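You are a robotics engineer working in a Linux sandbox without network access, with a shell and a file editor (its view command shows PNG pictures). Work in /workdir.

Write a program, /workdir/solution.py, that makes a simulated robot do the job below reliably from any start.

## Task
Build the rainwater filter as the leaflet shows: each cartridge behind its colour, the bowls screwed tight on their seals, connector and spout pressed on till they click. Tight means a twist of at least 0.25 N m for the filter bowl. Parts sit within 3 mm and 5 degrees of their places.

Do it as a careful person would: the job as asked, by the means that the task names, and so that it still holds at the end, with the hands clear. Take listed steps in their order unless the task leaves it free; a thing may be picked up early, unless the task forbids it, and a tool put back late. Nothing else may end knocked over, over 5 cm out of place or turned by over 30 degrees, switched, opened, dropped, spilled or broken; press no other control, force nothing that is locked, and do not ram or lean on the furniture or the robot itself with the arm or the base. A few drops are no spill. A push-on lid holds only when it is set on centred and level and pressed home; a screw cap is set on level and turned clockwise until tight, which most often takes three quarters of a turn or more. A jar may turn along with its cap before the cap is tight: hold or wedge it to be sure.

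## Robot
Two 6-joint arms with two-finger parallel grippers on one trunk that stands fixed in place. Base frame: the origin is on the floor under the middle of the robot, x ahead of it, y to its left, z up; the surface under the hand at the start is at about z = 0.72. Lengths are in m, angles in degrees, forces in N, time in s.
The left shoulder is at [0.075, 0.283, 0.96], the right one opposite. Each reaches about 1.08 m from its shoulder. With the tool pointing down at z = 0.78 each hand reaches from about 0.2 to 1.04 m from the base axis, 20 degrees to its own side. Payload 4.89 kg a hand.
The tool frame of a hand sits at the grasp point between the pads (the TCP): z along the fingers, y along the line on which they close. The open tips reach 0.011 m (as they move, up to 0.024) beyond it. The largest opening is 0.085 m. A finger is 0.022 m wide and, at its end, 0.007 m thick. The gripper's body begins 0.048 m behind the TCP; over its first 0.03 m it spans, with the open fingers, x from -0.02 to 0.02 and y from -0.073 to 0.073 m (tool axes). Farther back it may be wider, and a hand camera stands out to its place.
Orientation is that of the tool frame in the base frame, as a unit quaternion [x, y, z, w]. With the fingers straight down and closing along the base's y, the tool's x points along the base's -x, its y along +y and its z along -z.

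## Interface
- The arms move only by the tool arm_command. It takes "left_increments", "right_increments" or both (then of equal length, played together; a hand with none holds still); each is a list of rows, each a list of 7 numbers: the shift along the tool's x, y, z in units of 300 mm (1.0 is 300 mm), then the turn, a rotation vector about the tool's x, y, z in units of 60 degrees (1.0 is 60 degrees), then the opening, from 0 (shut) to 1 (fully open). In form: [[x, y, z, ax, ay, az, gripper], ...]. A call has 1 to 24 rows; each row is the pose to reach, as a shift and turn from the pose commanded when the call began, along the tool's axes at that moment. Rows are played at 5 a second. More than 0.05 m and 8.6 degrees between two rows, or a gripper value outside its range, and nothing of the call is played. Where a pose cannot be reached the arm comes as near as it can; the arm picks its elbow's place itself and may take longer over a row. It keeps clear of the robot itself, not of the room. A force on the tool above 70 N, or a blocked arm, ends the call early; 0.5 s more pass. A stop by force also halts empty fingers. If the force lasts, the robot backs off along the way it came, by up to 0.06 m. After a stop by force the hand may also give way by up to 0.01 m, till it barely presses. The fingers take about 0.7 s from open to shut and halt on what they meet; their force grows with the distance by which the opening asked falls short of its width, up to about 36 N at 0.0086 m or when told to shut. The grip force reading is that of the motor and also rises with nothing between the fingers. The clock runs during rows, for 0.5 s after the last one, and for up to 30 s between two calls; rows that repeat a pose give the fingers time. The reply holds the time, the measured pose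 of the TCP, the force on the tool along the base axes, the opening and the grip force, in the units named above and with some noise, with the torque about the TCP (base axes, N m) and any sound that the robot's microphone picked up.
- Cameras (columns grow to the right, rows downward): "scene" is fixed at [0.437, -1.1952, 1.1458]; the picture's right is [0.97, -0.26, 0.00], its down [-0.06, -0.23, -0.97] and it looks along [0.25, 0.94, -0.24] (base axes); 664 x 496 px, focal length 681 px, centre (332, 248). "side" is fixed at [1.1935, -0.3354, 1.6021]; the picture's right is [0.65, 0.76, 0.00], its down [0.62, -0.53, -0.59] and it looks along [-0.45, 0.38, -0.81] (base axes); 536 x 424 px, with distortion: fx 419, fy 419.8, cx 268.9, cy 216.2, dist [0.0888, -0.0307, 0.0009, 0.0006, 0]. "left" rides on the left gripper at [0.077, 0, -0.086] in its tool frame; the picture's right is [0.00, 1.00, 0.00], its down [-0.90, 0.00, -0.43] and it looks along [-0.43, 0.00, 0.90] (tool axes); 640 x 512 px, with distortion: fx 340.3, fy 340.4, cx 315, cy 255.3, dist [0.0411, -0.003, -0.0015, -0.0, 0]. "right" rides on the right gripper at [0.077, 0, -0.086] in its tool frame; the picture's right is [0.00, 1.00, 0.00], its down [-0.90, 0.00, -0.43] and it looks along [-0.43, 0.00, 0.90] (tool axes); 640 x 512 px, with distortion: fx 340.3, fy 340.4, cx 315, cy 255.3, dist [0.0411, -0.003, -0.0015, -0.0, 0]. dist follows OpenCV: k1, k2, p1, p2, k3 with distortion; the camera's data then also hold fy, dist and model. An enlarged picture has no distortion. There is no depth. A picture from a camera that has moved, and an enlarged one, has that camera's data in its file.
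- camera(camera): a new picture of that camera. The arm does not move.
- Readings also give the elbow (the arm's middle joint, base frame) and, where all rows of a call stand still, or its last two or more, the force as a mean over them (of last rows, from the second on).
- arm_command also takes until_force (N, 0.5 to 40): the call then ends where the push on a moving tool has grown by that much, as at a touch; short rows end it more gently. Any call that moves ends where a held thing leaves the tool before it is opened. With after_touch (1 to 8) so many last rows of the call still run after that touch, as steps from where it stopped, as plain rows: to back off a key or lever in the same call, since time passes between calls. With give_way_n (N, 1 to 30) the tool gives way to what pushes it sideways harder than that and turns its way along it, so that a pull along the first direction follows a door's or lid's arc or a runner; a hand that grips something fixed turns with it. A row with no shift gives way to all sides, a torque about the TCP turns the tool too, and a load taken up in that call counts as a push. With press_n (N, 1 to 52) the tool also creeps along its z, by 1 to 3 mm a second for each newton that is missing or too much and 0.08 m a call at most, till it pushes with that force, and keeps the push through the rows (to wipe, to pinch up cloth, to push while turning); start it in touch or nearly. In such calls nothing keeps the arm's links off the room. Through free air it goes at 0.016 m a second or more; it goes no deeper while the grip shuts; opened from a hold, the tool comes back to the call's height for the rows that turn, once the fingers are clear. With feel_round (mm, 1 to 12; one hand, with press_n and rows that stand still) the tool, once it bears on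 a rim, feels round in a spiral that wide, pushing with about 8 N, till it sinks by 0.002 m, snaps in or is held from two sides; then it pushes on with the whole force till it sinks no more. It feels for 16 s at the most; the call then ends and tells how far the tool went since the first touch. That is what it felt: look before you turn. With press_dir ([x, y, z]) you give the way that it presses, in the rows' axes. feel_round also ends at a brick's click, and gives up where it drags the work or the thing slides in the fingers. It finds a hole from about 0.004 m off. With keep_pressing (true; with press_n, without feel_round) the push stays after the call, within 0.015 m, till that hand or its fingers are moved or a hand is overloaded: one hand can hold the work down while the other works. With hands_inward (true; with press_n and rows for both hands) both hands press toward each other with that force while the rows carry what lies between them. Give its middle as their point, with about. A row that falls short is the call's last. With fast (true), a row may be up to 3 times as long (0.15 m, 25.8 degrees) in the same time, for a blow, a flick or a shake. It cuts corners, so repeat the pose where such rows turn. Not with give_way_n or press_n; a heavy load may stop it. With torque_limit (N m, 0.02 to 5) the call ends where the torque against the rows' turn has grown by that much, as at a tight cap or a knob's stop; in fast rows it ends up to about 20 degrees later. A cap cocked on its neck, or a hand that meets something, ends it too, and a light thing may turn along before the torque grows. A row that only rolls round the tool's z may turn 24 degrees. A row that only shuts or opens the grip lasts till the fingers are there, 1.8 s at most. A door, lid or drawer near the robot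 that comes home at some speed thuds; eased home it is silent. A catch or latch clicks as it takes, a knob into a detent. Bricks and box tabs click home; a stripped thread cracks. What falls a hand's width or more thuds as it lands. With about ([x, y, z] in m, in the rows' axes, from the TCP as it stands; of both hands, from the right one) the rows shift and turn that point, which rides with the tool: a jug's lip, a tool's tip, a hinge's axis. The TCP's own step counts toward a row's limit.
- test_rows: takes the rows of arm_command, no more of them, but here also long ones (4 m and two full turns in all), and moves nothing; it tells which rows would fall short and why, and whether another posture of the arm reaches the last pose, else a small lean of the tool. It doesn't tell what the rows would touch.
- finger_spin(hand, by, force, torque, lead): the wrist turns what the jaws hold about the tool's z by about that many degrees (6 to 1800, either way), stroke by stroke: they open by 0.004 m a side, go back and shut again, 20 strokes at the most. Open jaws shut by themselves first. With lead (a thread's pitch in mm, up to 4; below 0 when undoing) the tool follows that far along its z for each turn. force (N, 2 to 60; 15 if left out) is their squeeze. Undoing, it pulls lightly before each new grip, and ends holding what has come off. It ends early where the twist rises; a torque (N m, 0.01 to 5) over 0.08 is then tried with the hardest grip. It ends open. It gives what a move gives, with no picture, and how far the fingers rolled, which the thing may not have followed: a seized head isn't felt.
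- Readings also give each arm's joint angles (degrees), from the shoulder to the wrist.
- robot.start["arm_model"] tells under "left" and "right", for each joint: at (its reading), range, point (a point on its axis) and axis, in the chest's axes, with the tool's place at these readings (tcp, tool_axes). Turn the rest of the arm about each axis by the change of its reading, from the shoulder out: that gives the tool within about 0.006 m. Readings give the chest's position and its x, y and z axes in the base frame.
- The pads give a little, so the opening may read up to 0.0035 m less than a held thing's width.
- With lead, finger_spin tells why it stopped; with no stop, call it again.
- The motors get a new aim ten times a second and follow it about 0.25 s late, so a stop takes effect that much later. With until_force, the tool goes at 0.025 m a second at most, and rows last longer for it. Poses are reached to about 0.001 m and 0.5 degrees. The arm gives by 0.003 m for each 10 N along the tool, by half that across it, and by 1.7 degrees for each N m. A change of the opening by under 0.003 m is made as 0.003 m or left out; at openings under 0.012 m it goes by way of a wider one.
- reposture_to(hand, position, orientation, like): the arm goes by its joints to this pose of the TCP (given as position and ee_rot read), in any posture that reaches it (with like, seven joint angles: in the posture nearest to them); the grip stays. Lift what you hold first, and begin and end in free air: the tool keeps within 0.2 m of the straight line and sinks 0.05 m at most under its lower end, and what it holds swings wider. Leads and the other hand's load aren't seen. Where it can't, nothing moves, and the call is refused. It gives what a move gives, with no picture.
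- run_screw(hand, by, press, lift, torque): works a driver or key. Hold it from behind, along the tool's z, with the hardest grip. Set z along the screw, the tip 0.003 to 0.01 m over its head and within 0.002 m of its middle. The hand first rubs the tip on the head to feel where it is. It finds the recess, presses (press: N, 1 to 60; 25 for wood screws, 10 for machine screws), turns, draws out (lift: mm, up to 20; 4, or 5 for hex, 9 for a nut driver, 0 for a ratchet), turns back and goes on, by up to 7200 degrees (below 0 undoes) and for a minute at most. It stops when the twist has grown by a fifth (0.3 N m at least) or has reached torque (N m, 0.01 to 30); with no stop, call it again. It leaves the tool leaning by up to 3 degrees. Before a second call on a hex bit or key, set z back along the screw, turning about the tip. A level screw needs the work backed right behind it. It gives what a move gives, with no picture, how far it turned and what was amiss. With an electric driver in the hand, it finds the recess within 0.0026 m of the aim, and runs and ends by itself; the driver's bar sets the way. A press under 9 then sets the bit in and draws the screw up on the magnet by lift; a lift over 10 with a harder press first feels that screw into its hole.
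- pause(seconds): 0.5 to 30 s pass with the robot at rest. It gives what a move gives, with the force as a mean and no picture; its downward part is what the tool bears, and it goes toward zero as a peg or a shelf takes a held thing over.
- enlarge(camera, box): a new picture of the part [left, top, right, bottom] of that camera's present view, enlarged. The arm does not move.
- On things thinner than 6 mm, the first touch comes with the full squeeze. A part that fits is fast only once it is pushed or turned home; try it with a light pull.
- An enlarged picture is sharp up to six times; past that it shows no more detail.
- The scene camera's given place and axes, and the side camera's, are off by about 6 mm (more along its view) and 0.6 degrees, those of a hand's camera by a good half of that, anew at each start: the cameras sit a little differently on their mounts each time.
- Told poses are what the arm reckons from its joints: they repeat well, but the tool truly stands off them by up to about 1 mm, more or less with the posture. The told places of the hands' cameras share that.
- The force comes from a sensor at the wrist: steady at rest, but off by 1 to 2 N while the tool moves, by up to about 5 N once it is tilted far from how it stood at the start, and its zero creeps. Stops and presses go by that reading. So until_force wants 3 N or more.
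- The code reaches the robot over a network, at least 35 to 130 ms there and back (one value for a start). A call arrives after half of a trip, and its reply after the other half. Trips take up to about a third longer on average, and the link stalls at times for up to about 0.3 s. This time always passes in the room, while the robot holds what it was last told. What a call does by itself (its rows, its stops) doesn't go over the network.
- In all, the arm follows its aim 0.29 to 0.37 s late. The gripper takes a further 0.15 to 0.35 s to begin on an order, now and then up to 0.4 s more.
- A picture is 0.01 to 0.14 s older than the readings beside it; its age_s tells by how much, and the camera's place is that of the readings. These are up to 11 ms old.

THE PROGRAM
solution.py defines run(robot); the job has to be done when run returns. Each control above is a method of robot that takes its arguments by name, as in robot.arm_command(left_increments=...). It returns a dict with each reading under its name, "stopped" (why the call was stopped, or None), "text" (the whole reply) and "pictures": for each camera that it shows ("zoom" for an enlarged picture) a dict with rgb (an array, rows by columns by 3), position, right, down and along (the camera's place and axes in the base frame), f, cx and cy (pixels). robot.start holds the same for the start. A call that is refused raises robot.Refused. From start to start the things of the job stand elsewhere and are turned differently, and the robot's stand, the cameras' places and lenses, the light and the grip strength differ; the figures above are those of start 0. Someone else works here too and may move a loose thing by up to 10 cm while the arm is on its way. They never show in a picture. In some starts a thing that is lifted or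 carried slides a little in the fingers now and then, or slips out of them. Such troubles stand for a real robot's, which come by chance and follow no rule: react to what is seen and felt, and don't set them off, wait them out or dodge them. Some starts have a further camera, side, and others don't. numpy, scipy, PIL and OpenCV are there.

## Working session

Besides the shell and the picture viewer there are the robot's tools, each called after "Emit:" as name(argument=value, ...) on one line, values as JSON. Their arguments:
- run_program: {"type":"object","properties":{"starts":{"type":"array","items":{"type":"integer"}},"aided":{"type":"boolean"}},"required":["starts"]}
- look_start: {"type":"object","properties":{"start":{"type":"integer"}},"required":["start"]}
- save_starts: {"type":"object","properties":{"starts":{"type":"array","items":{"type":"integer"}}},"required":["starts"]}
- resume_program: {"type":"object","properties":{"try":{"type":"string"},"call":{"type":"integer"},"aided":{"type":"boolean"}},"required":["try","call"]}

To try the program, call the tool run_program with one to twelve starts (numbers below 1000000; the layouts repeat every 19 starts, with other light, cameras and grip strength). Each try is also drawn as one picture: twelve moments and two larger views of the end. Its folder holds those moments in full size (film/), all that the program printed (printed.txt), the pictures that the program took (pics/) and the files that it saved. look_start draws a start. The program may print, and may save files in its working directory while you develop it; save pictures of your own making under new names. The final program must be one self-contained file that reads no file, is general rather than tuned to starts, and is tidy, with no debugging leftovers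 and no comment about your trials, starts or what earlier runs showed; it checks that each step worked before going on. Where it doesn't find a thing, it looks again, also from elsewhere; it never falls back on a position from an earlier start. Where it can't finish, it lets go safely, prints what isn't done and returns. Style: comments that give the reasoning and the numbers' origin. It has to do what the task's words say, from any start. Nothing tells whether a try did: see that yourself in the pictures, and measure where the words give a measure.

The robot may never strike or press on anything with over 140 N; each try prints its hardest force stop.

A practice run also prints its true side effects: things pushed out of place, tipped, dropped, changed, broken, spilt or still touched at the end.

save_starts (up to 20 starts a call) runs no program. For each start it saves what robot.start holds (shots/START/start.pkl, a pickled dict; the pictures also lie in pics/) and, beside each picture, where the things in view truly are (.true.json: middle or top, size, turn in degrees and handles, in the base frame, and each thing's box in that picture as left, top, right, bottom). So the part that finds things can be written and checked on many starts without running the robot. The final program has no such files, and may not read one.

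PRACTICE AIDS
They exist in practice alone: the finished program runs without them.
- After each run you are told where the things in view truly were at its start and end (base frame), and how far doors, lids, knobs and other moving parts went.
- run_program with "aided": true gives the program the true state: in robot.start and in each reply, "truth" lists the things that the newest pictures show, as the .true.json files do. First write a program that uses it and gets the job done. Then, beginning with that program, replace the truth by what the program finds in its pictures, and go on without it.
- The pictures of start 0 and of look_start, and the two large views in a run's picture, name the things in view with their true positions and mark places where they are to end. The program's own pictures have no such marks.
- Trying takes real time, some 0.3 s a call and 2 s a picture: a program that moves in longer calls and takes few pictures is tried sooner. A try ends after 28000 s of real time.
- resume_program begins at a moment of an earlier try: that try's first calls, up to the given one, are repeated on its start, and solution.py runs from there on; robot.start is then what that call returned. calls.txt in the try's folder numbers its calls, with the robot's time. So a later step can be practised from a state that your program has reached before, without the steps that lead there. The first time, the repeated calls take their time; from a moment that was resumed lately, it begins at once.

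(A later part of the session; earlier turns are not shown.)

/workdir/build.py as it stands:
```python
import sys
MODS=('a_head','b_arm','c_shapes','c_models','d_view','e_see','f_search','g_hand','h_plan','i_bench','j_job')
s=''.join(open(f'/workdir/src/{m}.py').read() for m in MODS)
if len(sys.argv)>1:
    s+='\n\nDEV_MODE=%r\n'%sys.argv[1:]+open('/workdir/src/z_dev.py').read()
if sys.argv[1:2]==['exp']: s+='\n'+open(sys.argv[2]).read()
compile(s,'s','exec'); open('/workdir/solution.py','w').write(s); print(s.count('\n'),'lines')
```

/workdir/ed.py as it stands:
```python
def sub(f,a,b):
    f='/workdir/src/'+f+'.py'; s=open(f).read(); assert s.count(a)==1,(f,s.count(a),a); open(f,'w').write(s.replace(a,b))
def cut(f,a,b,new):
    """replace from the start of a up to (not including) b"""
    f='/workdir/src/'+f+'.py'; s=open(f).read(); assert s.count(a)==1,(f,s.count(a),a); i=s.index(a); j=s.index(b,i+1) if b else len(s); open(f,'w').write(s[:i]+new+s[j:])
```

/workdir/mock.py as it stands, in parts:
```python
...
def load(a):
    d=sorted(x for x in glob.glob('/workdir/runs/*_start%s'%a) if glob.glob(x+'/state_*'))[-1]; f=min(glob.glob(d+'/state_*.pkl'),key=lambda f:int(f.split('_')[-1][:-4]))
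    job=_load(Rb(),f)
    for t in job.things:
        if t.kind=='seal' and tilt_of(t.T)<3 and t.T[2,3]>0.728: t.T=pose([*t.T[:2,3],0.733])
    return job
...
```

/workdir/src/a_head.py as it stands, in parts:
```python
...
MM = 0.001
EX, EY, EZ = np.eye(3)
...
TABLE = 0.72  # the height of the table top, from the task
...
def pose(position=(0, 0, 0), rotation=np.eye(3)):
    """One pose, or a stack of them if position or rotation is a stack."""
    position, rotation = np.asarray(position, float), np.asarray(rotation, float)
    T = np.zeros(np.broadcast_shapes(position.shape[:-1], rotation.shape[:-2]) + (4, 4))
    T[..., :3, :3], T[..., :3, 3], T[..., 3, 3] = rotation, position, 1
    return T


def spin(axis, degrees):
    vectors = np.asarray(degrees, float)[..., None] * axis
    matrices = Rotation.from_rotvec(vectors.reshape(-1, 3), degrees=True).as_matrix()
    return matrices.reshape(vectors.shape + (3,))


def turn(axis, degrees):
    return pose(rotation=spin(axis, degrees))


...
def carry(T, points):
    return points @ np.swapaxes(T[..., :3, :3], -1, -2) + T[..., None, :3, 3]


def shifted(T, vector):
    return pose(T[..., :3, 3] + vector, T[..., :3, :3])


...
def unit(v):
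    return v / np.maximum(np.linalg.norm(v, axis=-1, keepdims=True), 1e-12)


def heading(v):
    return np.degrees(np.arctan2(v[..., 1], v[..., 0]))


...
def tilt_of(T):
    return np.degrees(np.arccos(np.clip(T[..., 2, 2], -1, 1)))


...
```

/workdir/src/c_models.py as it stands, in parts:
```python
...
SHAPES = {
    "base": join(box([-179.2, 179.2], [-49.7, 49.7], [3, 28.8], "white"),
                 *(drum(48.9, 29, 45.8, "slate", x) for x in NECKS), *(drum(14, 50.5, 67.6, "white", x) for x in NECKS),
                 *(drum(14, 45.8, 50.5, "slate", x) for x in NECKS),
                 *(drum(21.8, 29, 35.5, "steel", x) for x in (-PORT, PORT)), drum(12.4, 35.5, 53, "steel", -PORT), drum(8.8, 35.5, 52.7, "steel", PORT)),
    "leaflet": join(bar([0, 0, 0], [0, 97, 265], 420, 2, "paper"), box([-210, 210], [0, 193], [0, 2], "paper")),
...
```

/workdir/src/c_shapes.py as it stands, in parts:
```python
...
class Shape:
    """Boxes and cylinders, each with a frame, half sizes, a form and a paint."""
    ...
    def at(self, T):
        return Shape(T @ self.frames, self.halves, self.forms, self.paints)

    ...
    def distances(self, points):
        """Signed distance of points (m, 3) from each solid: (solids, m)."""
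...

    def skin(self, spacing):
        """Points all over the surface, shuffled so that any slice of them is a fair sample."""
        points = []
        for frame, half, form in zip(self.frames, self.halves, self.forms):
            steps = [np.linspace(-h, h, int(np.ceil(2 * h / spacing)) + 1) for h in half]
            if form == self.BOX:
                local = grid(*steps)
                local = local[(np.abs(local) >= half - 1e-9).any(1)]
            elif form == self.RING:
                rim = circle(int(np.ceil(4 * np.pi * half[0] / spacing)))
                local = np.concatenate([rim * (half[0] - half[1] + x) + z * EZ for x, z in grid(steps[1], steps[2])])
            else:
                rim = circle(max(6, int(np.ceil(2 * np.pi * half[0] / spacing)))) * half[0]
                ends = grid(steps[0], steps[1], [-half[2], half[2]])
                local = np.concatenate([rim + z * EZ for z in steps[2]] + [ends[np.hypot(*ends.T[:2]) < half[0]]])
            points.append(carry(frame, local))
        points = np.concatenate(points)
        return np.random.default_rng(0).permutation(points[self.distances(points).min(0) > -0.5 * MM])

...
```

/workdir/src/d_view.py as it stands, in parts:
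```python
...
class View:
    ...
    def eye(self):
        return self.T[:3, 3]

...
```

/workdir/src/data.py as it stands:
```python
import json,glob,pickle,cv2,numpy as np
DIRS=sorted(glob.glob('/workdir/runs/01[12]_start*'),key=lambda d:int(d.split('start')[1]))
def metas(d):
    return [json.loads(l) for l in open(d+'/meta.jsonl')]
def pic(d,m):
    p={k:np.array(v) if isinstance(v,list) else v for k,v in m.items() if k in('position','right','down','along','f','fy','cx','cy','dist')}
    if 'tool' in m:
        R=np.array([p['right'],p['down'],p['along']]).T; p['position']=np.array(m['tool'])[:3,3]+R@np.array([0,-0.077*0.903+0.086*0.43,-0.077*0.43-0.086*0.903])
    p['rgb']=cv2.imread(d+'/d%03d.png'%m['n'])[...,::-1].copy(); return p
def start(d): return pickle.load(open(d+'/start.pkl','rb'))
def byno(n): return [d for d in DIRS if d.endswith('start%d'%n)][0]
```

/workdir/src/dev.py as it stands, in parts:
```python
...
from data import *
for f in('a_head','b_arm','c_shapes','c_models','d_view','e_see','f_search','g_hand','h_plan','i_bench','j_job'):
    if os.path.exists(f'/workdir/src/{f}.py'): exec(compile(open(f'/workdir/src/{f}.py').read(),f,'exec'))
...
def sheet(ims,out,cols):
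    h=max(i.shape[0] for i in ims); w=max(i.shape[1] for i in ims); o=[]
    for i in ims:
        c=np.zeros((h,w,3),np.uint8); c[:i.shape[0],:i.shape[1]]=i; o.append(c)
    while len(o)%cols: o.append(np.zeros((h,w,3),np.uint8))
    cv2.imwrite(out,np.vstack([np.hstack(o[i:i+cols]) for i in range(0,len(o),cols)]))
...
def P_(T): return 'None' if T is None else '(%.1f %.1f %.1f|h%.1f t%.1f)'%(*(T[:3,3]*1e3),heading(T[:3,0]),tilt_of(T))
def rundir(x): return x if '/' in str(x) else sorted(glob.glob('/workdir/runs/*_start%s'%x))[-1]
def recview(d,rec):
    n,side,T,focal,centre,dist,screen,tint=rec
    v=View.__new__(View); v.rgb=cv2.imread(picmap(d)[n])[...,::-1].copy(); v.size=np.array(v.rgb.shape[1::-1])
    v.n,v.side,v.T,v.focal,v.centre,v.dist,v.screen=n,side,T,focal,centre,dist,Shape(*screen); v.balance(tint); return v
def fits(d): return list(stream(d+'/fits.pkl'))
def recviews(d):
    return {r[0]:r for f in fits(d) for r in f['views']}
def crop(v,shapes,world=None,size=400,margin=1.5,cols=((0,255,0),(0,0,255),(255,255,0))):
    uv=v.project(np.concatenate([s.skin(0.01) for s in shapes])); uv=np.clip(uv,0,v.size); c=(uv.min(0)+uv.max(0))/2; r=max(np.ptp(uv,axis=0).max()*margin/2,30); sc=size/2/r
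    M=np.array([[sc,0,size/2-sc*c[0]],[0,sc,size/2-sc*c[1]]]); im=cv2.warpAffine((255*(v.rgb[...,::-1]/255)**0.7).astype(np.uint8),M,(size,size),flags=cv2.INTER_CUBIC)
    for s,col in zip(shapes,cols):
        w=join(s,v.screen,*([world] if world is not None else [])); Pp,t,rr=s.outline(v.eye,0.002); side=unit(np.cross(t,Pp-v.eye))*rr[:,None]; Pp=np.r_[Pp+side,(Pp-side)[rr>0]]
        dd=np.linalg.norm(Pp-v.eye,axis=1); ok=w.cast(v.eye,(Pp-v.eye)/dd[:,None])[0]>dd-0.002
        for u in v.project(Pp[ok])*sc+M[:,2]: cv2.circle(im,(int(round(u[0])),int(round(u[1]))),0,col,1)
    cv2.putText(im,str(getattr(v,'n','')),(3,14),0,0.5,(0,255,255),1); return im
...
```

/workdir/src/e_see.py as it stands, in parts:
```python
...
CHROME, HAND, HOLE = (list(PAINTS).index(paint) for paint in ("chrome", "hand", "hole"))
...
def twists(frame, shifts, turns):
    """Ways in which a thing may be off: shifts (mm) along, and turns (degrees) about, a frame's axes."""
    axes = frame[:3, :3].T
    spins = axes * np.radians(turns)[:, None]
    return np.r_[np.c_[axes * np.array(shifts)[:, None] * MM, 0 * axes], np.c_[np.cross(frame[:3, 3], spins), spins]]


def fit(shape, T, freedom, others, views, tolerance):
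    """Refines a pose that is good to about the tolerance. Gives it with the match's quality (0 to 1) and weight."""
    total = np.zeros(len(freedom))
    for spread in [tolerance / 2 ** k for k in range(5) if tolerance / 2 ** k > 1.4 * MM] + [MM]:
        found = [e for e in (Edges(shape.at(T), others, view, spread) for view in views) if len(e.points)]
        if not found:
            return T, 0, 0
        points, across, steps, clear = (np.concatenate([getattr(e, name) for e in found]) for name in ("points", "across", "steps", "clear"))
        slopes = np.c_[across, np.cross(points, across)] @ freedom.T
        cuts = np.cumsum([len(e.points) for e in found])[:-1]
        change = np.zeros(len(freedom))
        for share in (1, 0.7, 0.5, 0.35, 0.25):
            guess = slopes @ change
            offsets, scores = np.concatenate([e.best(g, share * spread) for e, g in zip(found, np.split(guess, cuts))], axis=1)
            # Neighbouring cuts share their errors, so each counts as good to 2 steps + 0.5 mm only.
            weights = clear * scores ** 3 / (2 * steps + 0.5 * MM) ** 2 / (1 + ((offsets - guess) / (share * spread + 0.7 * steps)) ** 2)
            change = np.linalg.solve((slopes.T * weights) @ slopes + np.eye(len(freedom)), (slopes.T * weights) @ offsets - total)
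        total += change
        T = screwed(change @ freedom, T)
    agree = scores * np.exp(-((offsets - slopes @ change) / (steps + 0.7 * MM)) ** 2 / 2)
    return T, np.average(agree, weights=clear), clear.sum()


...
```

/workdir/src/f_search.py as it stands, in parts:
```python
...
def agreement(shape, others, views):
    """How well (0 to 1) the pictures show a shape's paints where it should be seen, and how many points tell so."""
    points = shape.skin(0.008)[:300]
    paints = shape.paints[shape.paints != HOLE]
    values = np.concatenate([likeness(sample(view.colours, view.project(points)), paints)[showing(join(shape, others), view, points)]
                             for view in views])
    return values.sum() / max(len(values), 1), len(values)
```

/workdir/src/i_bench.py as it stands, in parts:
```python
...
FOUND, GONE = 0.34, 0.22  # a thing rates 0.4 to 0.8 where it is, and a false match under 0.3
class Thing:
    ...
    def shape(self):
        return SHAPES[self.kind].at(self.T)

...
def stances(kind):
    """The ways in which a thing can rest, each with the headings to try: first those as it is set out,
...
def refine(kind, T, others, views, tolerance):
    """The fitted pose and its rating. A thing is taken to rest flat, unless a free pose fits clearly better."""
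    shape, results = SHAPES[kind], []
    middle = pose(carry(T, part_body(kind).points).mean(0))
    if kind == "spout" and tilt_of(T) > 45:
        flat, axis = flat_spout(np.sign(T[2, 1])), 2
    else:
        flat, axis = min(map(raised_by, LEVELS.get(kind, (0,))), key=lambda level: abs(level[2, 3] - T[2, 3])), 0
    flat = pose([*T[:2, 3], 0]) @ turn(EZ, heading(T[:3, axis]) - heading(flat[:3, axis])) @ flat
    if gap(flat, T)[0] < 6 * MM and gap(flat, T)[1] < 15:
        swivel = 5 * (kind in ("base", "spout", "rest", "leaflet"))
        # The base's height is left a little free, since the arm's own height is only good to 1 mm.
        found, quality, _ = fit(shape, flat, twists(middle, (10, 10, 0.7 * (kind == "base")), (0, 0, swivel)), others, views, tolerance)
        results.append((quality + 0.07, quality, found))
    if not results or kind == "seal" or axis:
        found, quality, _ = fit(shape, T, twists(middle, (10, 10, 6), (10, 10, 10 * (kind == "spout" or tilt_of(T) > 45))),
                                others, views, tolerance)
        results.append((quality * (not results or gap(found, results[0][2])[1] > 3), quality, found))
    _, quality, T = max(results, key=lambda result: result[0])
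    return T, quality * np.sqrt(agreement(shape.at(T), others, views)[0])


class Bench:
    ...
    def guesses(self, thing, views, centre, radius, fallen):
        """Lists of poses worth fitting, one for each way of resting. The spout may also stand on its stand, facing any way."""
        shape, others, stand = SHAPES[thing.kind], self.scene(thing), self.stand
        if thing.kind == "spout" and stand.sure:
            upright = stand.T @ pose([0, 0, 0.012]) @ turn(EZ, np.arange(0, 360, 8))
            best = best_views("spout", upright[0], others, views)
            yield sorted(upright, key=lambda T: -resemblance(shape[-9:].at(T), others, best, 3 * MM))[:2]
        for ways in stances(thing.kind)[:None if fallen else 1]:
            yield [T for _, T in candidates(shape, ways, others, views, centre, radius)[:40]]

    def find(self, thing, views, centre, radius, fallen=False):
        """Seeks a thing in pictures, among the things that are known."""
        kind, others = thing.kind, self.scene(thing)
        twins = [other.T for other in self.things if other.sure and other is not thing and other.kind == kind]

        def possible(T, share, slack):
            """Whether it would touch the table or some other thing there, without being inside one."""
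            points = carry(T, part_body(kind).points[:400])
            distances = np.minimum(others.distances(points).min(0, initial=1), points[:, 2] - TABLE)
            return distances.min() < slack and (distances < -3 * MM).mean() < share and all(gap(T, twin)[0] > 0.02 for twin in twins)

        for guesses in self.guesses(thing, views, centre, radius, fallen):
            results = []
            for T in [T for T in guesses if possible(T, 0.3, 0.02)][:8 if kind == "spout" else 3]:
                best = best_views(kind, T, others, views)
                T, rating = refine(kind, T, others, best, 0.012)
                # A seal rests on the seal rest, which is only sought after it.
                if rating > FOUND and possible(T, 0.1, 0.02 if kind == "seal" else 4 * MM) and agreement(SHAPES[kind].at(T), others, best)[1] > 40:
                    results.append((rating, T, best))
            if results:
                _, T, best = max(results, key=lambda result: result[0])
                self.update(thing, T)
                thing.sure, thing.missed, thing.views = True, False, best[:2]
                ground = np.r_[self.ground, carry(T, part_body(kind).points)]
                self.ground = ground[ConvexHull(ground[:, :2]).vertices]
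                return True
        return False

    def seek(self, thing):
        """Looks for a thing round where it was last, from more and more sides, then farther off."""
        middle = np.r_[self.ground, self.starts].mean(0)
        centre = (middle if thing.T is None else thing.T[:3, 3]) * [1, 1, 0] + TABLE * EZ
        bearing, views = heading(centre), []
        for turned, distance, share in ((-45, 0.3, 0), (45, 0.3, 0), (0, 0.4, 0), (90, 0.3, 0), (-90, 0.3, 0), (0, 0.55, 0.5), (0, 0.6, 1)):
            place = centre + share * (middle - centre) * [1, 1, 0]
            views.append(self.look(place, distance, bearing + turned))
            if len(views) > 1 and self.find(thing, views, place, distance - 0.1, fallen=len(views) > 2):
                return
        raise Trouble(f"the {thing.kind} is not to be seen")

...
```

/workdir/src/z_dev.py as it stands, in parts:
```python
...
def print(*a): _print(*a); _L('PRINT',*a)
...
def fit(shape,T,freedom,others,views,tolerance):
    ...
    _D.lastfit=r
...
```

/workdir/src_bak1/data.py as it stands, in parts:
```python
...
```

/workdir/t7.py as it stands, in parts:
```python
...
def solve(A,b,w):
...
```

```bash
cd /workdir; cat > /tmp/s3.py <<'E'
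exec(open('/workdir/src/dev.py').read())
Q=SHAPES['spout'].skin(0.004); C=(Q.min(0)+Q.max(0))/2
for s in (206,202,194,197,190,193,207,205):
    d=rundir(s); tr=[t for t in pickle.load(open(d+'/start.pkl','rb'))['truth'] if t['name']=='swivel spout'][0]
    F=[f for f in fits(d) if f['kind']=='spout']; n0=F[0]['n']; F=sorted([f for f in F if f['n']==n0],key=lambda f:-f['r'][1])[:3]
    for f in F:
        T=f['r'][0]; vs=[recview(d,r) for r in f['views']]; oth=Shape(*f['others']); o=''
        for k in range(3):
            e=(carry(T,C[None])[0]-tr['centre'])*1e3; P=carry(T,Q); low=np.minimum(oth.distances(P).min(0),P[:,2]-TABLE).min()
            o+=' | q%.2f e%s t%.0f low %.1f'%(f['r'][1] if k==0 else q,e.round(),tilt_of(T),low*1e3)
            T,q,w=fit(SHAPES['spout'],T,twists(pose(carry(T,Q).mean(0)),(10,10,6),(10,10,10)),oth,vs,0.012 if k==0 else 0.006)
        print(s,tr['tilt'],o)
E
python3 /tmp/s3.py
```

```text
206 73  | q0.38 e[ 1.  2. -3.] t72 low -9.3 | q0.38 e[ 0.  2. -4.] t71 low -10.4 | q0.38 e[ 0.  2. -4.] t71 low -11.0
206 73  | q0.32 e[ 2.  1. -3.] t80 low -9.0 | q0.38 e[ 1.  2. -4.] t73 low -10.3 | q0.38 e[ 0.  2. -4.] t71 low -10.9
206 73  | q0.27 e[-11. -45.  -7.] t95 low -12.9 | q0.28 e[-13. -46.  -1.] t83 low -6.2 | q0.33 e[-14. -46.   3.] t76 low -2.8
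202 96  | q0.53 e[-0.  2. -6.] t95 low -2.7 | q0.55 e[ 1.  2. -4.] t96 low -2.9 | q0.56 e[ 1.  2. -2.] t95 low -2.6
202 96  | q0.51 e[-1.  3. -7.] t94 low -2.7 | q0.54 e[ 1.  2. -6.] t97 low -4.2 | q0.55 e[ 1.  2. -5.] t96 low -3.8
202 96  | q0.47 e[-2.  3. -8.] t94 low -2.9 | q0.51 e[-1.  2. -7.] t94 low -2.7 | q0.53 e[ 1.  2. -7.] t97 low -5.1
194 94  | q0.47 e[-1.  2.  1.] t95 low -1.2 | q0.49 e[ 0.  2. -0.] t95 low -2.0 | q0.49 e[ 0.  2. -0.] t95 low -2.2
194 94  | q0.47 e[ 0.  2. -0.] t95 low -1.7 | q0.49 e[ 0.  2. -0.] t95 low -2.0 | q0.49 e[ 0.  2. -0.] t95 low -2.1
194 94  | q0.40 e[-1. -0.  1.] t94 low 0.0 | q0.48 e[ 0.  2. -0.] t95 low -1.7 | q0.49 e[ 0.  2. -0.] t95 low -2.1
197 94  | q0.55 e[-0.  1.  0.] t94 low -0.5 | q0.52 e[-1.  1. -0.] t94 low -0.9 | q0.52 e[-1.  1. -0.] t93 low -0.9
197 94  | q0.54 e[-1.  1.  1.] t94 low 0.0 | q0.52 e[-1.  1. -0.] t93 low -0.9 | q0.52 e[-1.  1. -0.] t93 low -0.9
197 94  | q0.52 e[-1.  1. -0.] t94 low -0.8 | q0.52 e[-1.  1. -0.] t93 low -0.9 | q0.52 e[-1.  1. -0.] t93 low -0.9
190 100  | q0.59 e[-1.  1. -0.] t101 low -1.2 | q0.59 e[-2.  1.  0.] t101 low -0.9 | q0.59 e[-2.  1.  0.] t101 low -0.9
190 100  | q0.59 e[-2.  1.  0.] t101 low -0.9 | q0.59 e[-2.  1.  0.] t101 low -0.9 | q0.59 e[-2.  1.  0.] t101 low -0.9
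190 100  | q0.46 e[ 0.  3. -6.] t94 low -5.9 | q0.59 e[-1.  1. -0.] t101 low -1.2 | q0.59 e[-2.  1.  0.] t101 low -0.9
193 89  | q0.56 e[-1.  1. -1.] t89 low -1.3 | q0.56 e[-1.  1. -1.] t89 low -1.7 | q0.56 e[-1.  1. -1.] t89 low -1.7
193 89  | q0.56 e[-1.  1. -2.] t89 low -1.8 | q0.56 e[-1.  1. -1.] t89 low -1.7 | q0.56 e[-1.  1. -1.] t89 low -1.7
193 89  | q0.55 e[-2.  1.  1.] t88 low -1.2 | q0.57 e[-1.  1. -1.] t89 low -1.6 | q0.56 e[-1.  1. -1.] t89 low -1.6
207 86  | q0.55 e[ 0.  0. -0.] t86 low -0.8 | q0.55 e[ 0.  0. -0.] t86 low -0.8 | q0.55 e[ 0.  0. -1.] t86 low -0.9
207 86  | q0.55 e[ 0. -0. -1.] t86 low -1.4 | q0.55 e[ 0.  0. -1.] t86 low -0.9 | q0.55 e[ 0.  0. -1.] t86 low -0.9
207 86  | q0.55 e[-0.  0.  1.] t85 low -0.3 | q0.55 e[ 0.  0. -0.] t86 low -0.8 | q0.55 e[ 0.  0. -1.] t86 low -0.9
205 99  | q0.59 e[-0.  1. -1.] t99 low -0.9 | q0.59 e[-0.  1. -0.] t99 low -0.5 | q0.59 e[-0.  1. -0.] t99 low -0.5
205 99  | q0.58 e[-0.  1. -1.] t99 low -0.9 | q0.59 e[-0.  1. -0.] t99 low -0.5 | q0.59 e[-0.  1. -0.] t99 low -0.5
205 99  | q0.58 e[-0.  1. -0.] t99 low -0.7 | q0.59 e[-0.  1. -0.] t99 low -0.5 | q0.59 e[-0.  1. -0.] t99 low -0.5
```

```bash
cd /workdir; cat > /tmp/e.py <<'E'
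from ed import *
sub('c_shapes','''    def skin(self, spacing):''','''    def lowest(self):
        """The lowest point of each end of the round solids."""
        drums = self[self.forms != self.BOX]
        axes = drums.frames[:, :3, 2]
        middles = drums.frames[:, :3, 3] - drums.halves[:, :1] * unit(EZ - axes * axes[:, 2:])
        return np.concatenate([middles + side * drums.halves[:, 2:] * axes for side in (-1, 1)])

    def skin(self, spacing):''')
sub('e_see','''        change = np.zeros(len(freedom))
''','''        lows = shape.at(T).lowest()
        rises = np.c_[np.broadcast_to(EZ, lows.shape), np.cross(lows, EZ)] @ freedom.T
        change = np.zeros(len(freedom))
''')
sub('e_see','''            change = np.linalg.solve((slopes.T * weights) @ slopes + np.eye(len(freedom)), (slopes.T * weights) @ offsets - total)
''','''            # What would reach into the table is pulled back up to it.
            sunk = (lows[:, 2] + rises @ change < TABLE - MM) / (0.3 * MM) ** 2
            rows, weights, offsets_all = np.r_[slopes, rises], np.r_[weights, sunk], np.r_[offsets, TABLE - 1.1 * MM - lows[:, 2]]
            change = np.linalg.solve((rows.T * weights) @ rows + np.eye(len(freedom)), (rows.T * weights) @ offsets_all - total)
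'''.replace('offsets_all','wanted'))
sub('f_search','''    return values.sum() / max(len(values), 1), len(values)''','''    usual = 0.6 if CHROME in paints else 1  # chrome mirrors the wood over much of its surface
    return min(1, values.sum() / max(len(values), 1) / usual), len(values)''')
sub('i_bench','''        for ways in stances(thing.kind)''','''        seals = np.array([seal.T[:3, 3] for seal in self.things if seal.kind == "seal" and seal.sure])
        if thing.kind == "rest" and len(seals) == 3:
            row = max(itertools.combinations(seals, 2), key=lambda pair: np.linalg.norm(pair[0] - pair[1]))
            yield [pose([*seals.mean(0)[:2], TABLE], spin(EZ, heading(row[0] - row[1])))]
        for ways in stances(thing.kind)''')
sub('i_bench','''Lists of poses worth fitting, one for each way of resting. The spout may also stand on its stand, facing any way.''',
'''Lists of poses worth fitting, one for each way of resting. The spout may stand on its stand, facing any way;
        the seal rest, of wood like the table, is likely to be under the row of seals.''')
sub('i_bench','def find(self, thing, views, centre, radius, fallen=False):','def find(self, thing, views, centre, radius, fallen=False, least=FOUND):')
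sub('i_bench','if rating > FOUND and possible','if rating > least and possible')
sub('i_bench','''agreement(SHAPES[kind].at(T), others, best)[1] > 40:''','''agreement(SHAPES[kind].at(T), others, best)[1] > 80:''')
sub('i_bench','''            if len(views) > 1 and self.find(thing, views, place, distance - 0.1, fallen=len(views) > 2):''',
'''            least = FOUND + 0.05 * max(0, 5 - len(views))  # a doubtful match is worth another look
            if len(views) > 1 and self.find(thing, views, place, distance - 0.1, len(views) > 2, least):''')
sub('i_bench','''        results.append((quality * (not results''','''        results.append((quality * (not results''')
E
PYTHONPATH=. python3 /tmp/e.py; python3 /tmp/s3.py 2>&1 | head -7; cat > /tmp/s4.py <<'E'
exec(open('/workdir/src/dev.py').read())
d=rundir(206); f=[f for f in fits(d) if f['kind']=='spout' and f['n']==41 and f['r'][1]>0.38 and f['r'][2]<50][0]
vs=[recview(d,r) for r in f['views']]; print(agreement(SHAPES['spout'].at(f['r'][0]),Shape(*f['others']),vs))
for k in SHAPES: print(k,len(SHAPES[k].skin(0.008)),end='; ')
E
python3 /tmp/s4.py
```

```text
206 73  | q0.38 e[ 1.  2. -3.] t72 low -9.3 | q0.35 e[-4.  2.  2.] t73 low -1.0 | q0.36 e[-4.  1.  3.] t71 low -1.0
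206 73  | q0.32 e[ 2.  1. -3.] t80 low -9.0 | q0.35 e[-2.  1.  1.] t75 low -1.1 | q0.36 e[-3.  1.  2.] t72 low -1.0
206 73  | q0.27 e[-11. -45.  -7.] t95 low -12.9 | q0.27 e[-13. -46.   0.] t76 low -3.0 | q0.31 e[-13. -46.   4.] t72 low -2.0
202 96  | q0.53 e[-0.  2. -6.] t95 low -2.7 | q0.55 e[ 0.  2. -2.] t95 low -1.3 | q0.56 e[ 0.  2. -1.] t95 low -1.3
202 96  | q0.51 e[-1.  3. -7.] t94 low -2.7 | q0.50 e[-1.  2. -7.] t95 low -2.5 | q0.50 e[-1.  2. -7.] t95 low -2.5
202 96  | q0.47 e[-2.  3. -8.] t94 low -2.9 | q0.49 e[-1.  3. -9.] t95 low -2.6 | q0.49 e[-1.  3. -9.] t95 low -2.7
194 94  | q0.47 e[-1.  2.  1.] t95 low -1.2 | q0.46 e[ 0.  2. -0.] t94 low -1.1 | q0.46 e[ 0.  2. -0.] t94 low -1.1
(1, 66)
base 2292; leaflet 6804; rest 924; stand 411; seal 188; white cartridge 284; blue cartridge 284; black cartridge 284; bowl 753; connector 150; spout 321; 
```

```bash
cd /workdir; cat > /tmp/s5.py <<'E'
exec(open('/workdir/src/dev.py').read())
d=rundir(206); Q=SHAPES['spout'].skin(0.004); C=(Q.min(0)+Q.max(0))/2
f=max([f for f in fits(d) if f['kind']=='spout' and f['n']==32],key=lambda f:f['r'][1]); R=recviews(d); vs=[recview(d,R[n]) for n in (30,32,34,36)]; oth=Shape(*f['others'])
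res=[]
for roll in (-20,-10,0,10,20):
    T=shifted(f['r'][0],0.005*EZ)@turn(EZ,roll)
    for tol in (0.012,0.006): T,q,w=fit(SHAPES['spout'],T,twists(pose(carry(T,Q).mean(0)),(10,10,6),(10,10,10)),oth,vs,tol)
    print(roll,'%.2f'%q,P_(T),T[2,:3],(carry(T,C[None])[0]-[0.796,-0.16,0.745])*1e3,'%.1f'%(oth.distances(carry(T,Q)).min()*1e3)); res.append((q,T))
T=max(res,key=lambda r:r[0])[1]
sheet([crop(v,[SHAPES['spout'].at(T)],oth,480,1.3) for v in vs],'v/a.png',4)
E
python3 /tmp/s5.py
```

```text
-20 0.38 (851.6 -199.1 729.6|h77.7 t73.2) [-0.13 -0.95  0.29] [-0.36  0.26  0.51] 0.4
-10 0.38 (851.5 -199.1 729.6|h77.9 t72.9) [-0.14 -0.95  0.29] [-0.46  0.23  0.59] 0.4
0 0.38 (851.0 -198.5 729.6|h78.3 t72.5) [-0.15 -0.94  0.3 ] [-1.13  0.48  0.86] 0.7
10 0.38 (851.1 -198.6 729.5|h78.4 t72.4) [-0.15 -0.94  0.3 ] [-0.99  0.42  0.84] 0.8
20 0.38 (851.5 -199.0 729.6|h78.2 t72.6) [-0.15 -0.94  0.3 ] [-0.57  0.21  0.66] 0.7
```

View /workdir/v/a.png

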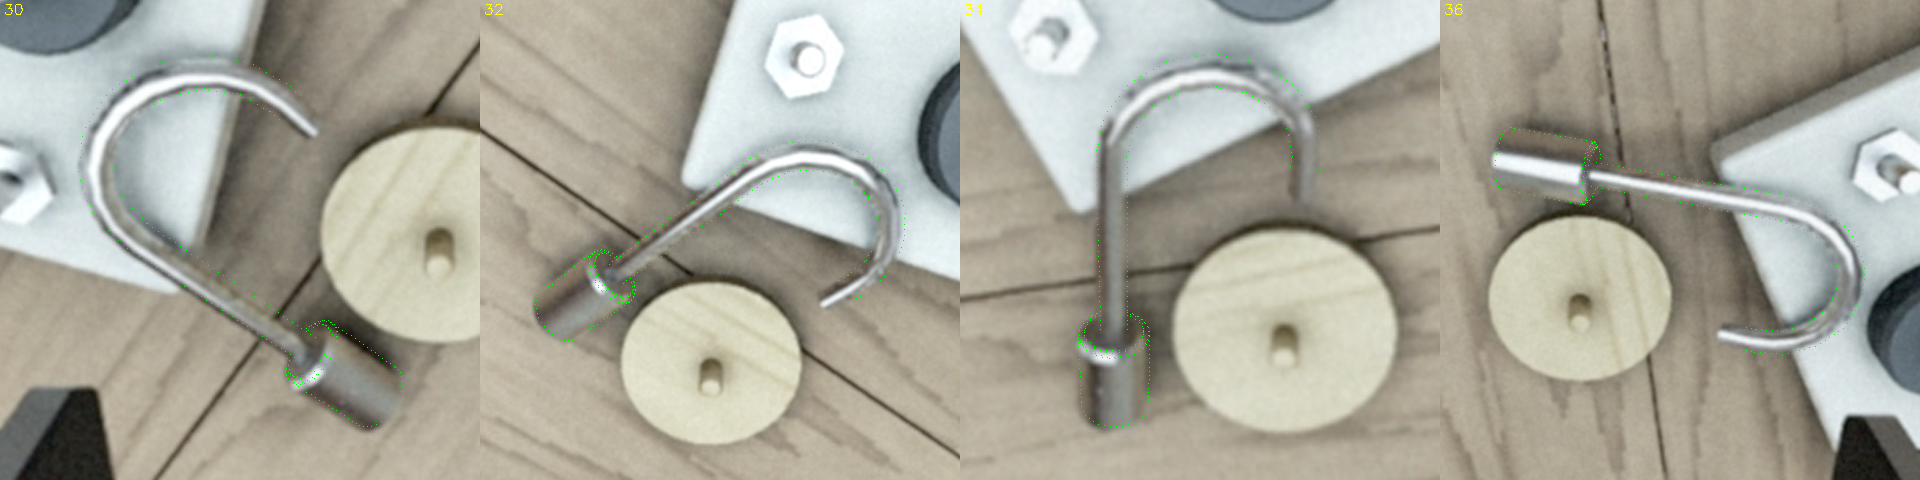

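```bash
cd /workdir; python3 build.py full
```

```text
1968 lines
```

Emit:
run_program(starts=[190,191,194,195,200,202], aided=true)

```text
start 190: the program ran to its end; ended at 85 s after 31 calls; force stops 0; side effects: none; picture: runs/023_start190/film.png
truly, at the start (base frame, m): filter base middle [0.761, 0.009, 0.754], turned 163.0 degrees; bowl seal middle [0.62, -0.218, 0.735], turned -96.0 degrees; white cartridge middle [0.833, 0.277, 0.77], turned -96.0 degrees; bowl seal middle [0.705, -0.226, 0.735], turned -96.0 degrees; blue cartridge middle [0.658, 0.27, 0.77], turned -127.0 degrees; bowl seal middle [0.79, -0.234, 0.735], turned -96.0 degrees; black cartridge middle [0.737, 0.209, 0.77], turned -87.0 degrees; filter bowl middle [0.648, 0.353, 0.78], turned -85.0 degrees; filter bowl middle [0.74, 0.378, 0.78], turned -66.0 degrees; filter bowl middle [0.924, 0.372, 0.78], turned -109.0 degrees; hose connector middle [0.761, -0.405, 0.748], turned -59.0 degrees; swivel spout middle [0.914, -0.188, 0.735], turned 21.0 degrees; seal rest middle [0.705, -0.226, 0.726], turned -6.0 degrees; spout stand middle [0.911, -0.157, 0.735], turned -85.0 degrees
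truly, at the end (base frame, m): filter base middle [0.761, 0.009, 0.754], turned 163.0 degrees; bowl seal middle [0.62, -0.218, 0.735], turned -96.0 degrees; white cartridge middle [0.833, 0.277, 0.77], turned -96.0 degrees; bowl seal middle [0.705, -0.226, 0.735], turned -96.0 degrees; blue cartridge middle [0.658, 0.27, 0.77], turned -127.0 degrees; bowl seal middle [0.79, -0.234, 0.735], turned -96.0 degrees; black cartridge middle [0.737, 0.209, 0.77], turned -87.0 degrees; filter bowl middle [0.648, 0.353, 0.78], turned -85.0 degrees; filter bowl middle [0.74, 0.378, 0.78], turned -66.0 degrees; filter bowl middle [0.924, 0.372, 0.78], turned -109.0 degrees; hose connector middle [0.761, -0.405, 0.748], turned -59.0 degrees; swivel spout middle [0.914, -0.188, 0.735], turned 21.0 degrees; spout stand middle [0.911, -0.157, 0.735], turned -85.0 degrees; filter leaflet middle [1.092, 0.006, 0.853], turned -88.0 degrees; seal rest middle [0.705, -0.226, 0.726], turned -6.0 degrees
 File "solution.py", line 1946, in _step
    _L('==== STEP',kind,'x',goal.T[0,3],'mem',resource.getrusage(0).ru_maxrss//1024); _save(job,'state_%d.pkl'%_D.n)
                                                                                      ~~~~~^^^^^^^^^^^^^^^^^^^^^^^^^
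  File "solution.py", line 1937, in _save
    pickle.dump({k:v for k,v in d.items() if k not in('crowded','robot')},open(name,'wb'))
    ~~~~~~~~~~~^^^^^^^^^^^^^^^^^^^^^^^^^^^^^^^^^^^^^^^^^^^^^^^^^^^^^^^^^^^^^^^^^^^^^^^^^^^
_pickle.PicklingError: Can't pickle <class '<run_path>.Thing'>: import of module '<run_path>' failed

start 191: the program ran to its end; ended at 84 s after 31 calls; force stops 0; side effects: none; picture: runs/023_start191/film.png
truly, at the start (base frame, m): filter base middle [0.752, 0.02, 0.754], turned 9.0 degrees; bowl seal middle [0.637, -0.317, 0.735], turned -113.0 degrees; white cartridge middle [0.759, 0.186, 0.77], turned -104.0 degrees; bowl seal middle [0.715, -0.351, 0.735], turned -113.0 degrees; blue cartridge middle [0.654, 0.168, 0.77], turned 155.0 degrees; bowl seal middle [0.794, -0.384, 0.735], turned -113.0 degrees; black cartridge middle [0.823, 0.157, 0.77], turned -97.0 degrees; filter bowl middle [0.609, 0.39, 0.78], turned -154.0 degrees; filter bowl middle [0.777, 0.337, 0.78], turned -70.0 degrees; filter bowl middle [0.89, 0.345, 0.78], turned -60.0 degrees; hose connector middle [0.92, -0.454, 0.748], turned -124.0 degrees; swivel spout middle [0.808, -0.161, 0.798], turned -110.0 degrees; seal rest middle [0.715, -0.351, 0.726], turned -23.0 degrees; spout stand middle [0.817, -0.138, 0.735], turned -110.0 degrees
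truly, at the end (base frame, m): filter base middle [0.752, 0.02, 0.754], turned 9.0 degrees; bowl seal middle [0.637, -0.317, 0.735], turned -113.0 degrees; white cartridge middle [0.759, 0.186, 0.77], turned -104.0 degrees; bowl seal middle [0.715, -0.351, 0.735], turned -113.0 degrees; blue cartridge middle [0.654, 0.168, 0.77], turned 155.0 degrees; bowl seal middle [0.794, -0.384, 0.735], turned -113.0 degrees; black cartridge middle [0.823, 0.157, 0.77], turned -97.0 degrees; filter bowl middle [0.609, 0.39, 0.78], turned -154.0 degrees; filter bowl middle [0.777, 0.337, 0.78], turned -70.0 degrees; filter bowl middle [0.89, 0.345, 0.78], turned -60.0 degrees; hose connector middle [0.92, -0.454, 0.748], turned -124.0 degrees; swivel spout middle [0.808, -0.161, 0.798], turned -110.0 degrees; spout stand middle [0.817, -0.138, 0.735], turned -110.0 degrees; seal rest middle [0.715, -0.351, 0.726], turned -23.0 degrees; filter leaflet middle [1.099, -0.032, 0.853], turned -87.0 degrees
 File "solution.py", line 1946, in _step
    _L('==== STEP',kind,'x',goal.T[0,3],'mem',resource.getrusage(0).ru_maxrss//1024); _save(job,'state_%d.pkl'%_D.n)
                                                                                      ~~~~~^^^^^^^^^^^^^^^^^^^^^^^^^
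  File "solution.py", line 1937, in _save
    pickle.dump({k:v for k,v in d.items() if k not in('crowded','robot')},open(name,'wb'))
    ~~~~~~~~~~~^^^^^^^^^^^^^^^^^^^^^^^^^^^^^^^^^^^^^^^^^^^^^^^^^^^^^^^^^^^^^^^^^^^^^^^^^^^
_pickle.PicklingError: Can't pickle <class '<run_path>.Thing'>: import of module '<run_path>' failed

start 194: the program ran to its end; ended at 88 s after 32 calls; force stops 0; side effects: none; picture: runs/023_start194/film.png
truly, at the start (base frame, m): filter base middle [0.574, 0.392, 0.754], turned 151.0 degrees; bowl seal middle [0.692, 0.108, 0.735], turned -73.0 degrees; white cartridge middle [0.566, 0.719, 0.77], turned -21.0 degrees; bowl seal middle [0.773, 0.133, 0.735], turned -73.0 degrees; blue cartridge middle [0.386, 0.601, 0.77], turned -13.0 degrees; bowl seal middle [0.854, 0.158, 0.735], turned -73.0 degrees; black cartridge middle [0.587, 0.601, 0.77], turned -21.0 degrees; filter bowl middle [0.21, 0.59, 0.78], turned -26.0 degrees; filter bowl middle [0.333, 0.696, 0.78], turned -40.0 degrees; filter bowl middle [0.391, 0.765, 0.78], turned -46.0 degrees; hose connector middle [0.94, 0.258, 0.748], turned -55.0 degrees; swivel spout middle [0.958, 0.324, 0.728], turned -90.0 degrees; seal rest middle [0.773, 0.133, 0.726], turned 17.0 degrees
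truly, at the end (base frame, m): filter base middle [0.574, 0.392, 0.754], turned 151.0 degrees; bowl seal middle [0.692, 0.108, 0.735], turned -73.0 degrees; white cartridge middle [0.566, 0.719, 0.77], turned -21.0 degrees; bowl seal middle [0.773, 0.133, 0.735], turned -73.0 degrees; blue cartridge middle [0.386, 0.601, 0.77], turned -13.0 degrees; bowl seal middle [0.854, 0.158, 0.735], turned -73.0 degrees; black cartridge middle [0.587, 0.601, 0.77], turned -21.0 degrees; filter bowl middle [0.21, 0.59, 0.78], turned -26.0 degrees; filter bowl middle [0.333, 0.696, 0.78], turned -40.0 degrees; filter bowl middle [0.391, 0.765, 0.78], turned -46.0 degrees; hose connector middle [0.94, 0.258, 0.748], turned -55.0 degrees; swivel spout middle [0.958, 0.324, 0.728], turned -90.0 degrees; filter leaflet middle [0.864, 0.61, 0.853], turned -46.0 degrees; spout stand middle [0.806, 0.382, 0.735], turned -45.0 degrees
 File "solution.py", line 1946, in _step
    _L('==== STEP',kind,'x',goal.T[0,3],'mem',resource.getrusage(0).ru_maxrss//1024); _save(job,'state_%d.pkl'%_D.n)
                                                                                      ~~~~~^^^^^^^^^^^^^^^^^^^^^^^^^
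  File "solution.py", line 1937, in _save
    pickle.dump({k:v for k,v in d.items() if k not in('crowded','robot')},open(name,'wb'))
    ~~~~~~~~~~~^^^^^^^^^^^^^^^^^^^^^^^^^^^^^^^^^^^^^^^^^^^^^^^^^^^^^^^^^^^^^^^^^^^^^^^^^^^
_pickle.PicklingError: Can't pickle <class '<run_path>.Thing'>: import of module '<run_path>' failed

start 195: the program ran to its end; ended at 84 s after 31 calls; force stops 0; side effects: none; picture: runs/023_start195/film.png
truly, at the start (base frame, m): filter base middle [0.695, 0.013, 0.754], turned 94.0 degrees; bowl seal middle [0.542, -0.261, 0.735], turned -83.0 degrees; white cartridge middle [0.783, 0.259, 0.77], turned 88.0 degrees; bowl seal middle [0.627, -0.25, 0.735], turned -83.0 degrees; blue cartridge middle [0.565, 0.186, 0.77], turned -54.0 degrees; bowl seal middle [0.711, -0.239, 0.735], turned -83.0 degrees; black cartridge middle [0.68, 0.278, 0.77], turned -68.0 degrees; filter bowl middle [0.585, 0.372, 0.78], turned -127.0 degrees; filter bowl middle [0.7, 0.371, 0.78], turned -119.0 degrees; filter bowl middle [0.859, 0.409, 0.78], turned -85.0 degrees; hose connector middle [0.779, -0.365, 0.748], turned 111.0 degrees; swivel spout middle [0.808, -0.149, 0.798], turned -93.0 degrees; seal rest middle [0.627, -0.25, 0.726], turned 7.0 degrees; spout stand middle [0.81, -0.124, 0.735], turned -93.0 degrees
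truly, at the end (base frame, m): filter base middle [0.695, 0.013, 0.754], turned 94.0 degrees; bowl seal middle [0.542, -0.261, 0.735], turned -83.0 degrees; white cartridge middle [0.783, 0.259, 0.77], turned 88.0 degrees; bowl seal middle [0.627, -0.25, 0.735], turned -83.0 degrees; blue cartridge middle [0.565, 0.186, 0.77], turned -54.0 degrees; bowl seal middle [0.711, -0.239, 0.735], turned -83.0 degrees; black cartridge middle [0.68, 0.278, 0.77], turned -68.0 degrees; filter bowl middle [0.585, 0.372, 0.78], turned -127.0 degrees; filter bowl middle [0.7, 0.371, 0.78], turned -119.0 degrees; filter bowl middle [0.859, 0.409, 0.78], turned -85.0 degrees; hose connector middle [0.779, -0.365, 0.748], turned 111.0 degrees; swivel spout middle [0.808, -0.149, 0.798], turned -93.0 degrees; filter leaflet middle [0.997, 0.021, 0.853], turned -90.0 degrees; spout stand middle [0.81, -0.124, 0.735], turned -93.0 degrees; seal rest middle [0.627, -0.25, 0.726], turned 7.0 degrees
 File "solution.py", line 1946, in _step
    _L('==== STEP',kind,'x',goal.T[0,3],'mem',resource.getrusage(0).ru_maxrss//1024); _save(job,'state_%d.pkl'%_D.n)
                                                                                      ~~~~~^^^^^^^^^^^^^^^^^^^^^^^^^
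  File "solution.py", line 1937, in _save
    pickle.dump({k:v for k,v in d.items() if k not in('crowded','robot')},open(name,'wb'))
    ~~~~~~~~~~~^^^^^^^^^^^^^^^^^^^^^^^^^^^^^^^^^^^^^^^^^^^^^^^^^^^^^^^^^^^^^^^^^^^^^^^^^^^
_pickle.PicklingError: Can't pickle <class '<run_path>.Thing'>: import of module '<run_path>' failed

start 200: the program ran to its end; ended at 86 s after 31 calls; force stops 0; side effects: none; picture: runs/023_start200/film.png
truly, at the start (base frame, m): filter base middle [0.749, 0.063, 0.754], turned 142.0 degrees; bowl seal middle [0.611, -0.26, 0.735], turned -90.0 degrees; white cartridge middle [0.816, 0.341, 0.77], turned -89.0 degrees; bowl seal middle [0.696, -0.26, 0.735], turned -90.0 degrees; blue cartridge middle [0.587, 0.276, 0.77], turned -27.0 degrees; bowl seal middle [0.781, -0.259, 0.735], turned -90.0 degrees; black cartridge middle [0.8, 0.281, 0.77], turned -168.0 degrees; filter bowl middle [0.648, 0.376, 0.78], turned 38.0 degrees; filter bowl middle [0.757, 0.428, 0.78], turned -72.0 degrees; filter bowl middle [0.955, 0.282, 0.78], turned -107.0 degrees; hose connector middle [0.756, -0.386, 0.748], turned -74.0 degrees; swivel spout middle [0.88, -0.222, 0.798], turned -102.0 degrees; seal rest middle [0.696, -0.26, 0.726], turned 0.0 degrees; spout stand middle [0.885, -0.198, 0.735], turned -102.0 degrees
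truly, at the end (base frame, m): filter base middle [0.749, 0.063, 0.754], turned 142.0 degrees; bowl seal middle [0.611, -0.26, 0.735], turned -90.0 degrees; white cartridge middle [0.816, 0.341, 0.77], turned -89.0 degrees; bowl seal middle [0.696, -0.26, 0.735], turned -90.0 degrees; blue cartridge middle [0.587, 0.276, 0.77], turned -27.0 degrees; bowl seal middle [0.781, -0.259, 0.735], turned -90.0 degrees; black cartridge middle [0.8, 0.281, 0.77], turned -168.0 degrees; filter bowl middle [0.648, 0.376, 0.78], turned 38.0 degrees; filter bowl middle [0.757, 0.428, 0.78], turned -72.0 degrees; filter bowl middle [0.955, 0.282, 0.78], turned -107.0 degrees; hose connector middle [0.756, -0.386, 0.748], turned -74.0 degrees; swivel spout middle [0.88, -0.222, 0.798], turned -102.0 degrees; filter leaflet middle [1.074, 0.001, 0.853], turned -91.0 degrees; spout stand middle [0.885, -0.198, 0.735], turned -102.0 degrees; seal rest middle [0.696, -0.26, 0.726], turned 0.0 degrees
 File "solution.py", line 1946, in _step
    _L('==== STEP',kind,'x',goal.T[0,3],'mem',resource.getrusage(0).ru_maxrss//1024); _save(job,'state_%d.pkl'%_D.n)
                                                                                      ~~~~~^^^^^^^^^^^^^^^^^^^^^^^^^
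  File "solution.py", line 1937, in _save
    pickle.dump({k:v for k,v in d.items() if k not in('crowded','robot')},open(name,'wb'))
    ~~~~~~~~~~~^^^^^^^^^^^^^^^^^^^^^^^^^^^^^^^^^^^^^^^^^^^^^^^^^^^^^^^^^^^^^^^^^^^^^^^^^^^
_pickle.PicklingError: Can't pickle <class '<run_path>.Thing'>: import of module '<run_path>' failed

start 202: the program ran to its end; ended at 79 s after 28 calls; force stops 0; side effects: none; picture: runs/023_start202/film.png
truly, at the start (base frame, m): filter base middle [0.551, 0.359, 0.754], turned -69.0 degrees; bowl seal middle [0.711, 0.105, 0.735], turned -31.0 degrees; white cartridge middle [0.516, 0.688, 0.77], turned -8.0 degrees; bowl seal middle [0.754, 0.178, 0.735], turned -31.0 degrees; blue cartridge middle [0.373, 0.501, 0.77], turned -156.0 degrees; bowl seal middle [0.796, 0.231, 0.741], turned 6.0 degrees; black cartridge middle [0.428, 0.627, 0.77], turned -48.0 degrees; filter bowl middle [0.217, 0.571, 0.78], turned -74.0 degrees; filter bowl middle [0.339, 0.66, 0.78], turned 5.0 degrees; filter bowl middle [0.446, 0.814, 0.78], turned -77.0 degrees; hose connector middle [0.91, 0.119, 0.748], turned -61.0 degrees; swivel spout middle [0.836, 0.257, 0.737], turned 164.0 degrees; seal rest middle [0.754, 0.178, 0.726], turned 59.0 degrees
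truly, at the end (base frame, m): filter base middle [0.551, 0.359, 0.754], turned -69.0 degrees; bowl seal middle [0.711, 0.105, 0.735], turned -31.0 degrees; white cartridge middle [0.516, 0.688, 0.77], turned -8.0 degrees; bowl seal middle [0.754, 0.178, 0.735], turned -31.0 degrees; blue cartridge middle [0.373, 0.501, 0.77], turned -156.0 degrees; bowl seal middle [0.796, 0.231, 0.741], turned 6.0 degrees; black cartridge middle [0.428, 0.627, 0.77], turned -48.0 degrees; filter bowl middle [0.217, 0.571, 0.78], turned -74.0 degrees; filter bowl middle [0.339, 0.66, 0.78], turned 5.0 degrees; filter bowl middle [0.446, 0.814, 0.78], turned -77.0 degrees; hose connector middle [0.91, 0.119, 0.748], turned -61.0 degrees; swivel spout middle [0.836, 0.257, 0.737], turned 164.0 degrees; seal rest middle [0.754, 0.178, 0.726], turned 59.0 degrees; spout stand middle [0.806, 0.382, 0.735], turned -45.0 degrees
 File "solution.py", line 1946, in _step
    _L('==== STEP',kind,'x',goal.T[0,3],'mem',resource.getrusage(0).ru_maxrss//1024); _save(job,'state_%d.pkl'%_D.n)
                                                                                      ~~~~~^^^^^^^^^^^^^^^^^^^^^^^^^
  File "solution.py", line 1937, in _save
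    pickle.dump({k:v for k,v in d.items() if k not in('crowded','robot')},open(name,'wb'))
    ~~~~~~~~~~~^^^^^^^^^^^^^^^^^^^^^^^^^^^^^^^^^^^^^^^^^^^^^^^^^^^^^^^^^^^^^^^^^^^^^^^^^^^
_pickle.PicklingError: Can't pickle <class '<run_path>.Thing'>: import of module '<run_path>' failed
```

```bash
cd /workdir; sed -i "s/not in('crowded','robot')/not in('crowded','robot','stand')/" src/z_dev.py; python3 build.py full; time python3 replay.py runs/023_start191; tail -3 /tmp/rp/log.txt | cut -c1-200
```

```text
1968 lines
replay ends ('arm_command', None)
  31    84 labels ('white', 'blue', 'black') (750.6 19.8 720.2|h8.8 t0.0) err [-1.4 -0.2  1.5] yaw -0.2 tilt 0.0
  31    84 ==== STEP seal x 0.09 mem 326
  31    84   seek spout
real	0m27.840s
user	0m26.788s
sys	0m0.930s
```

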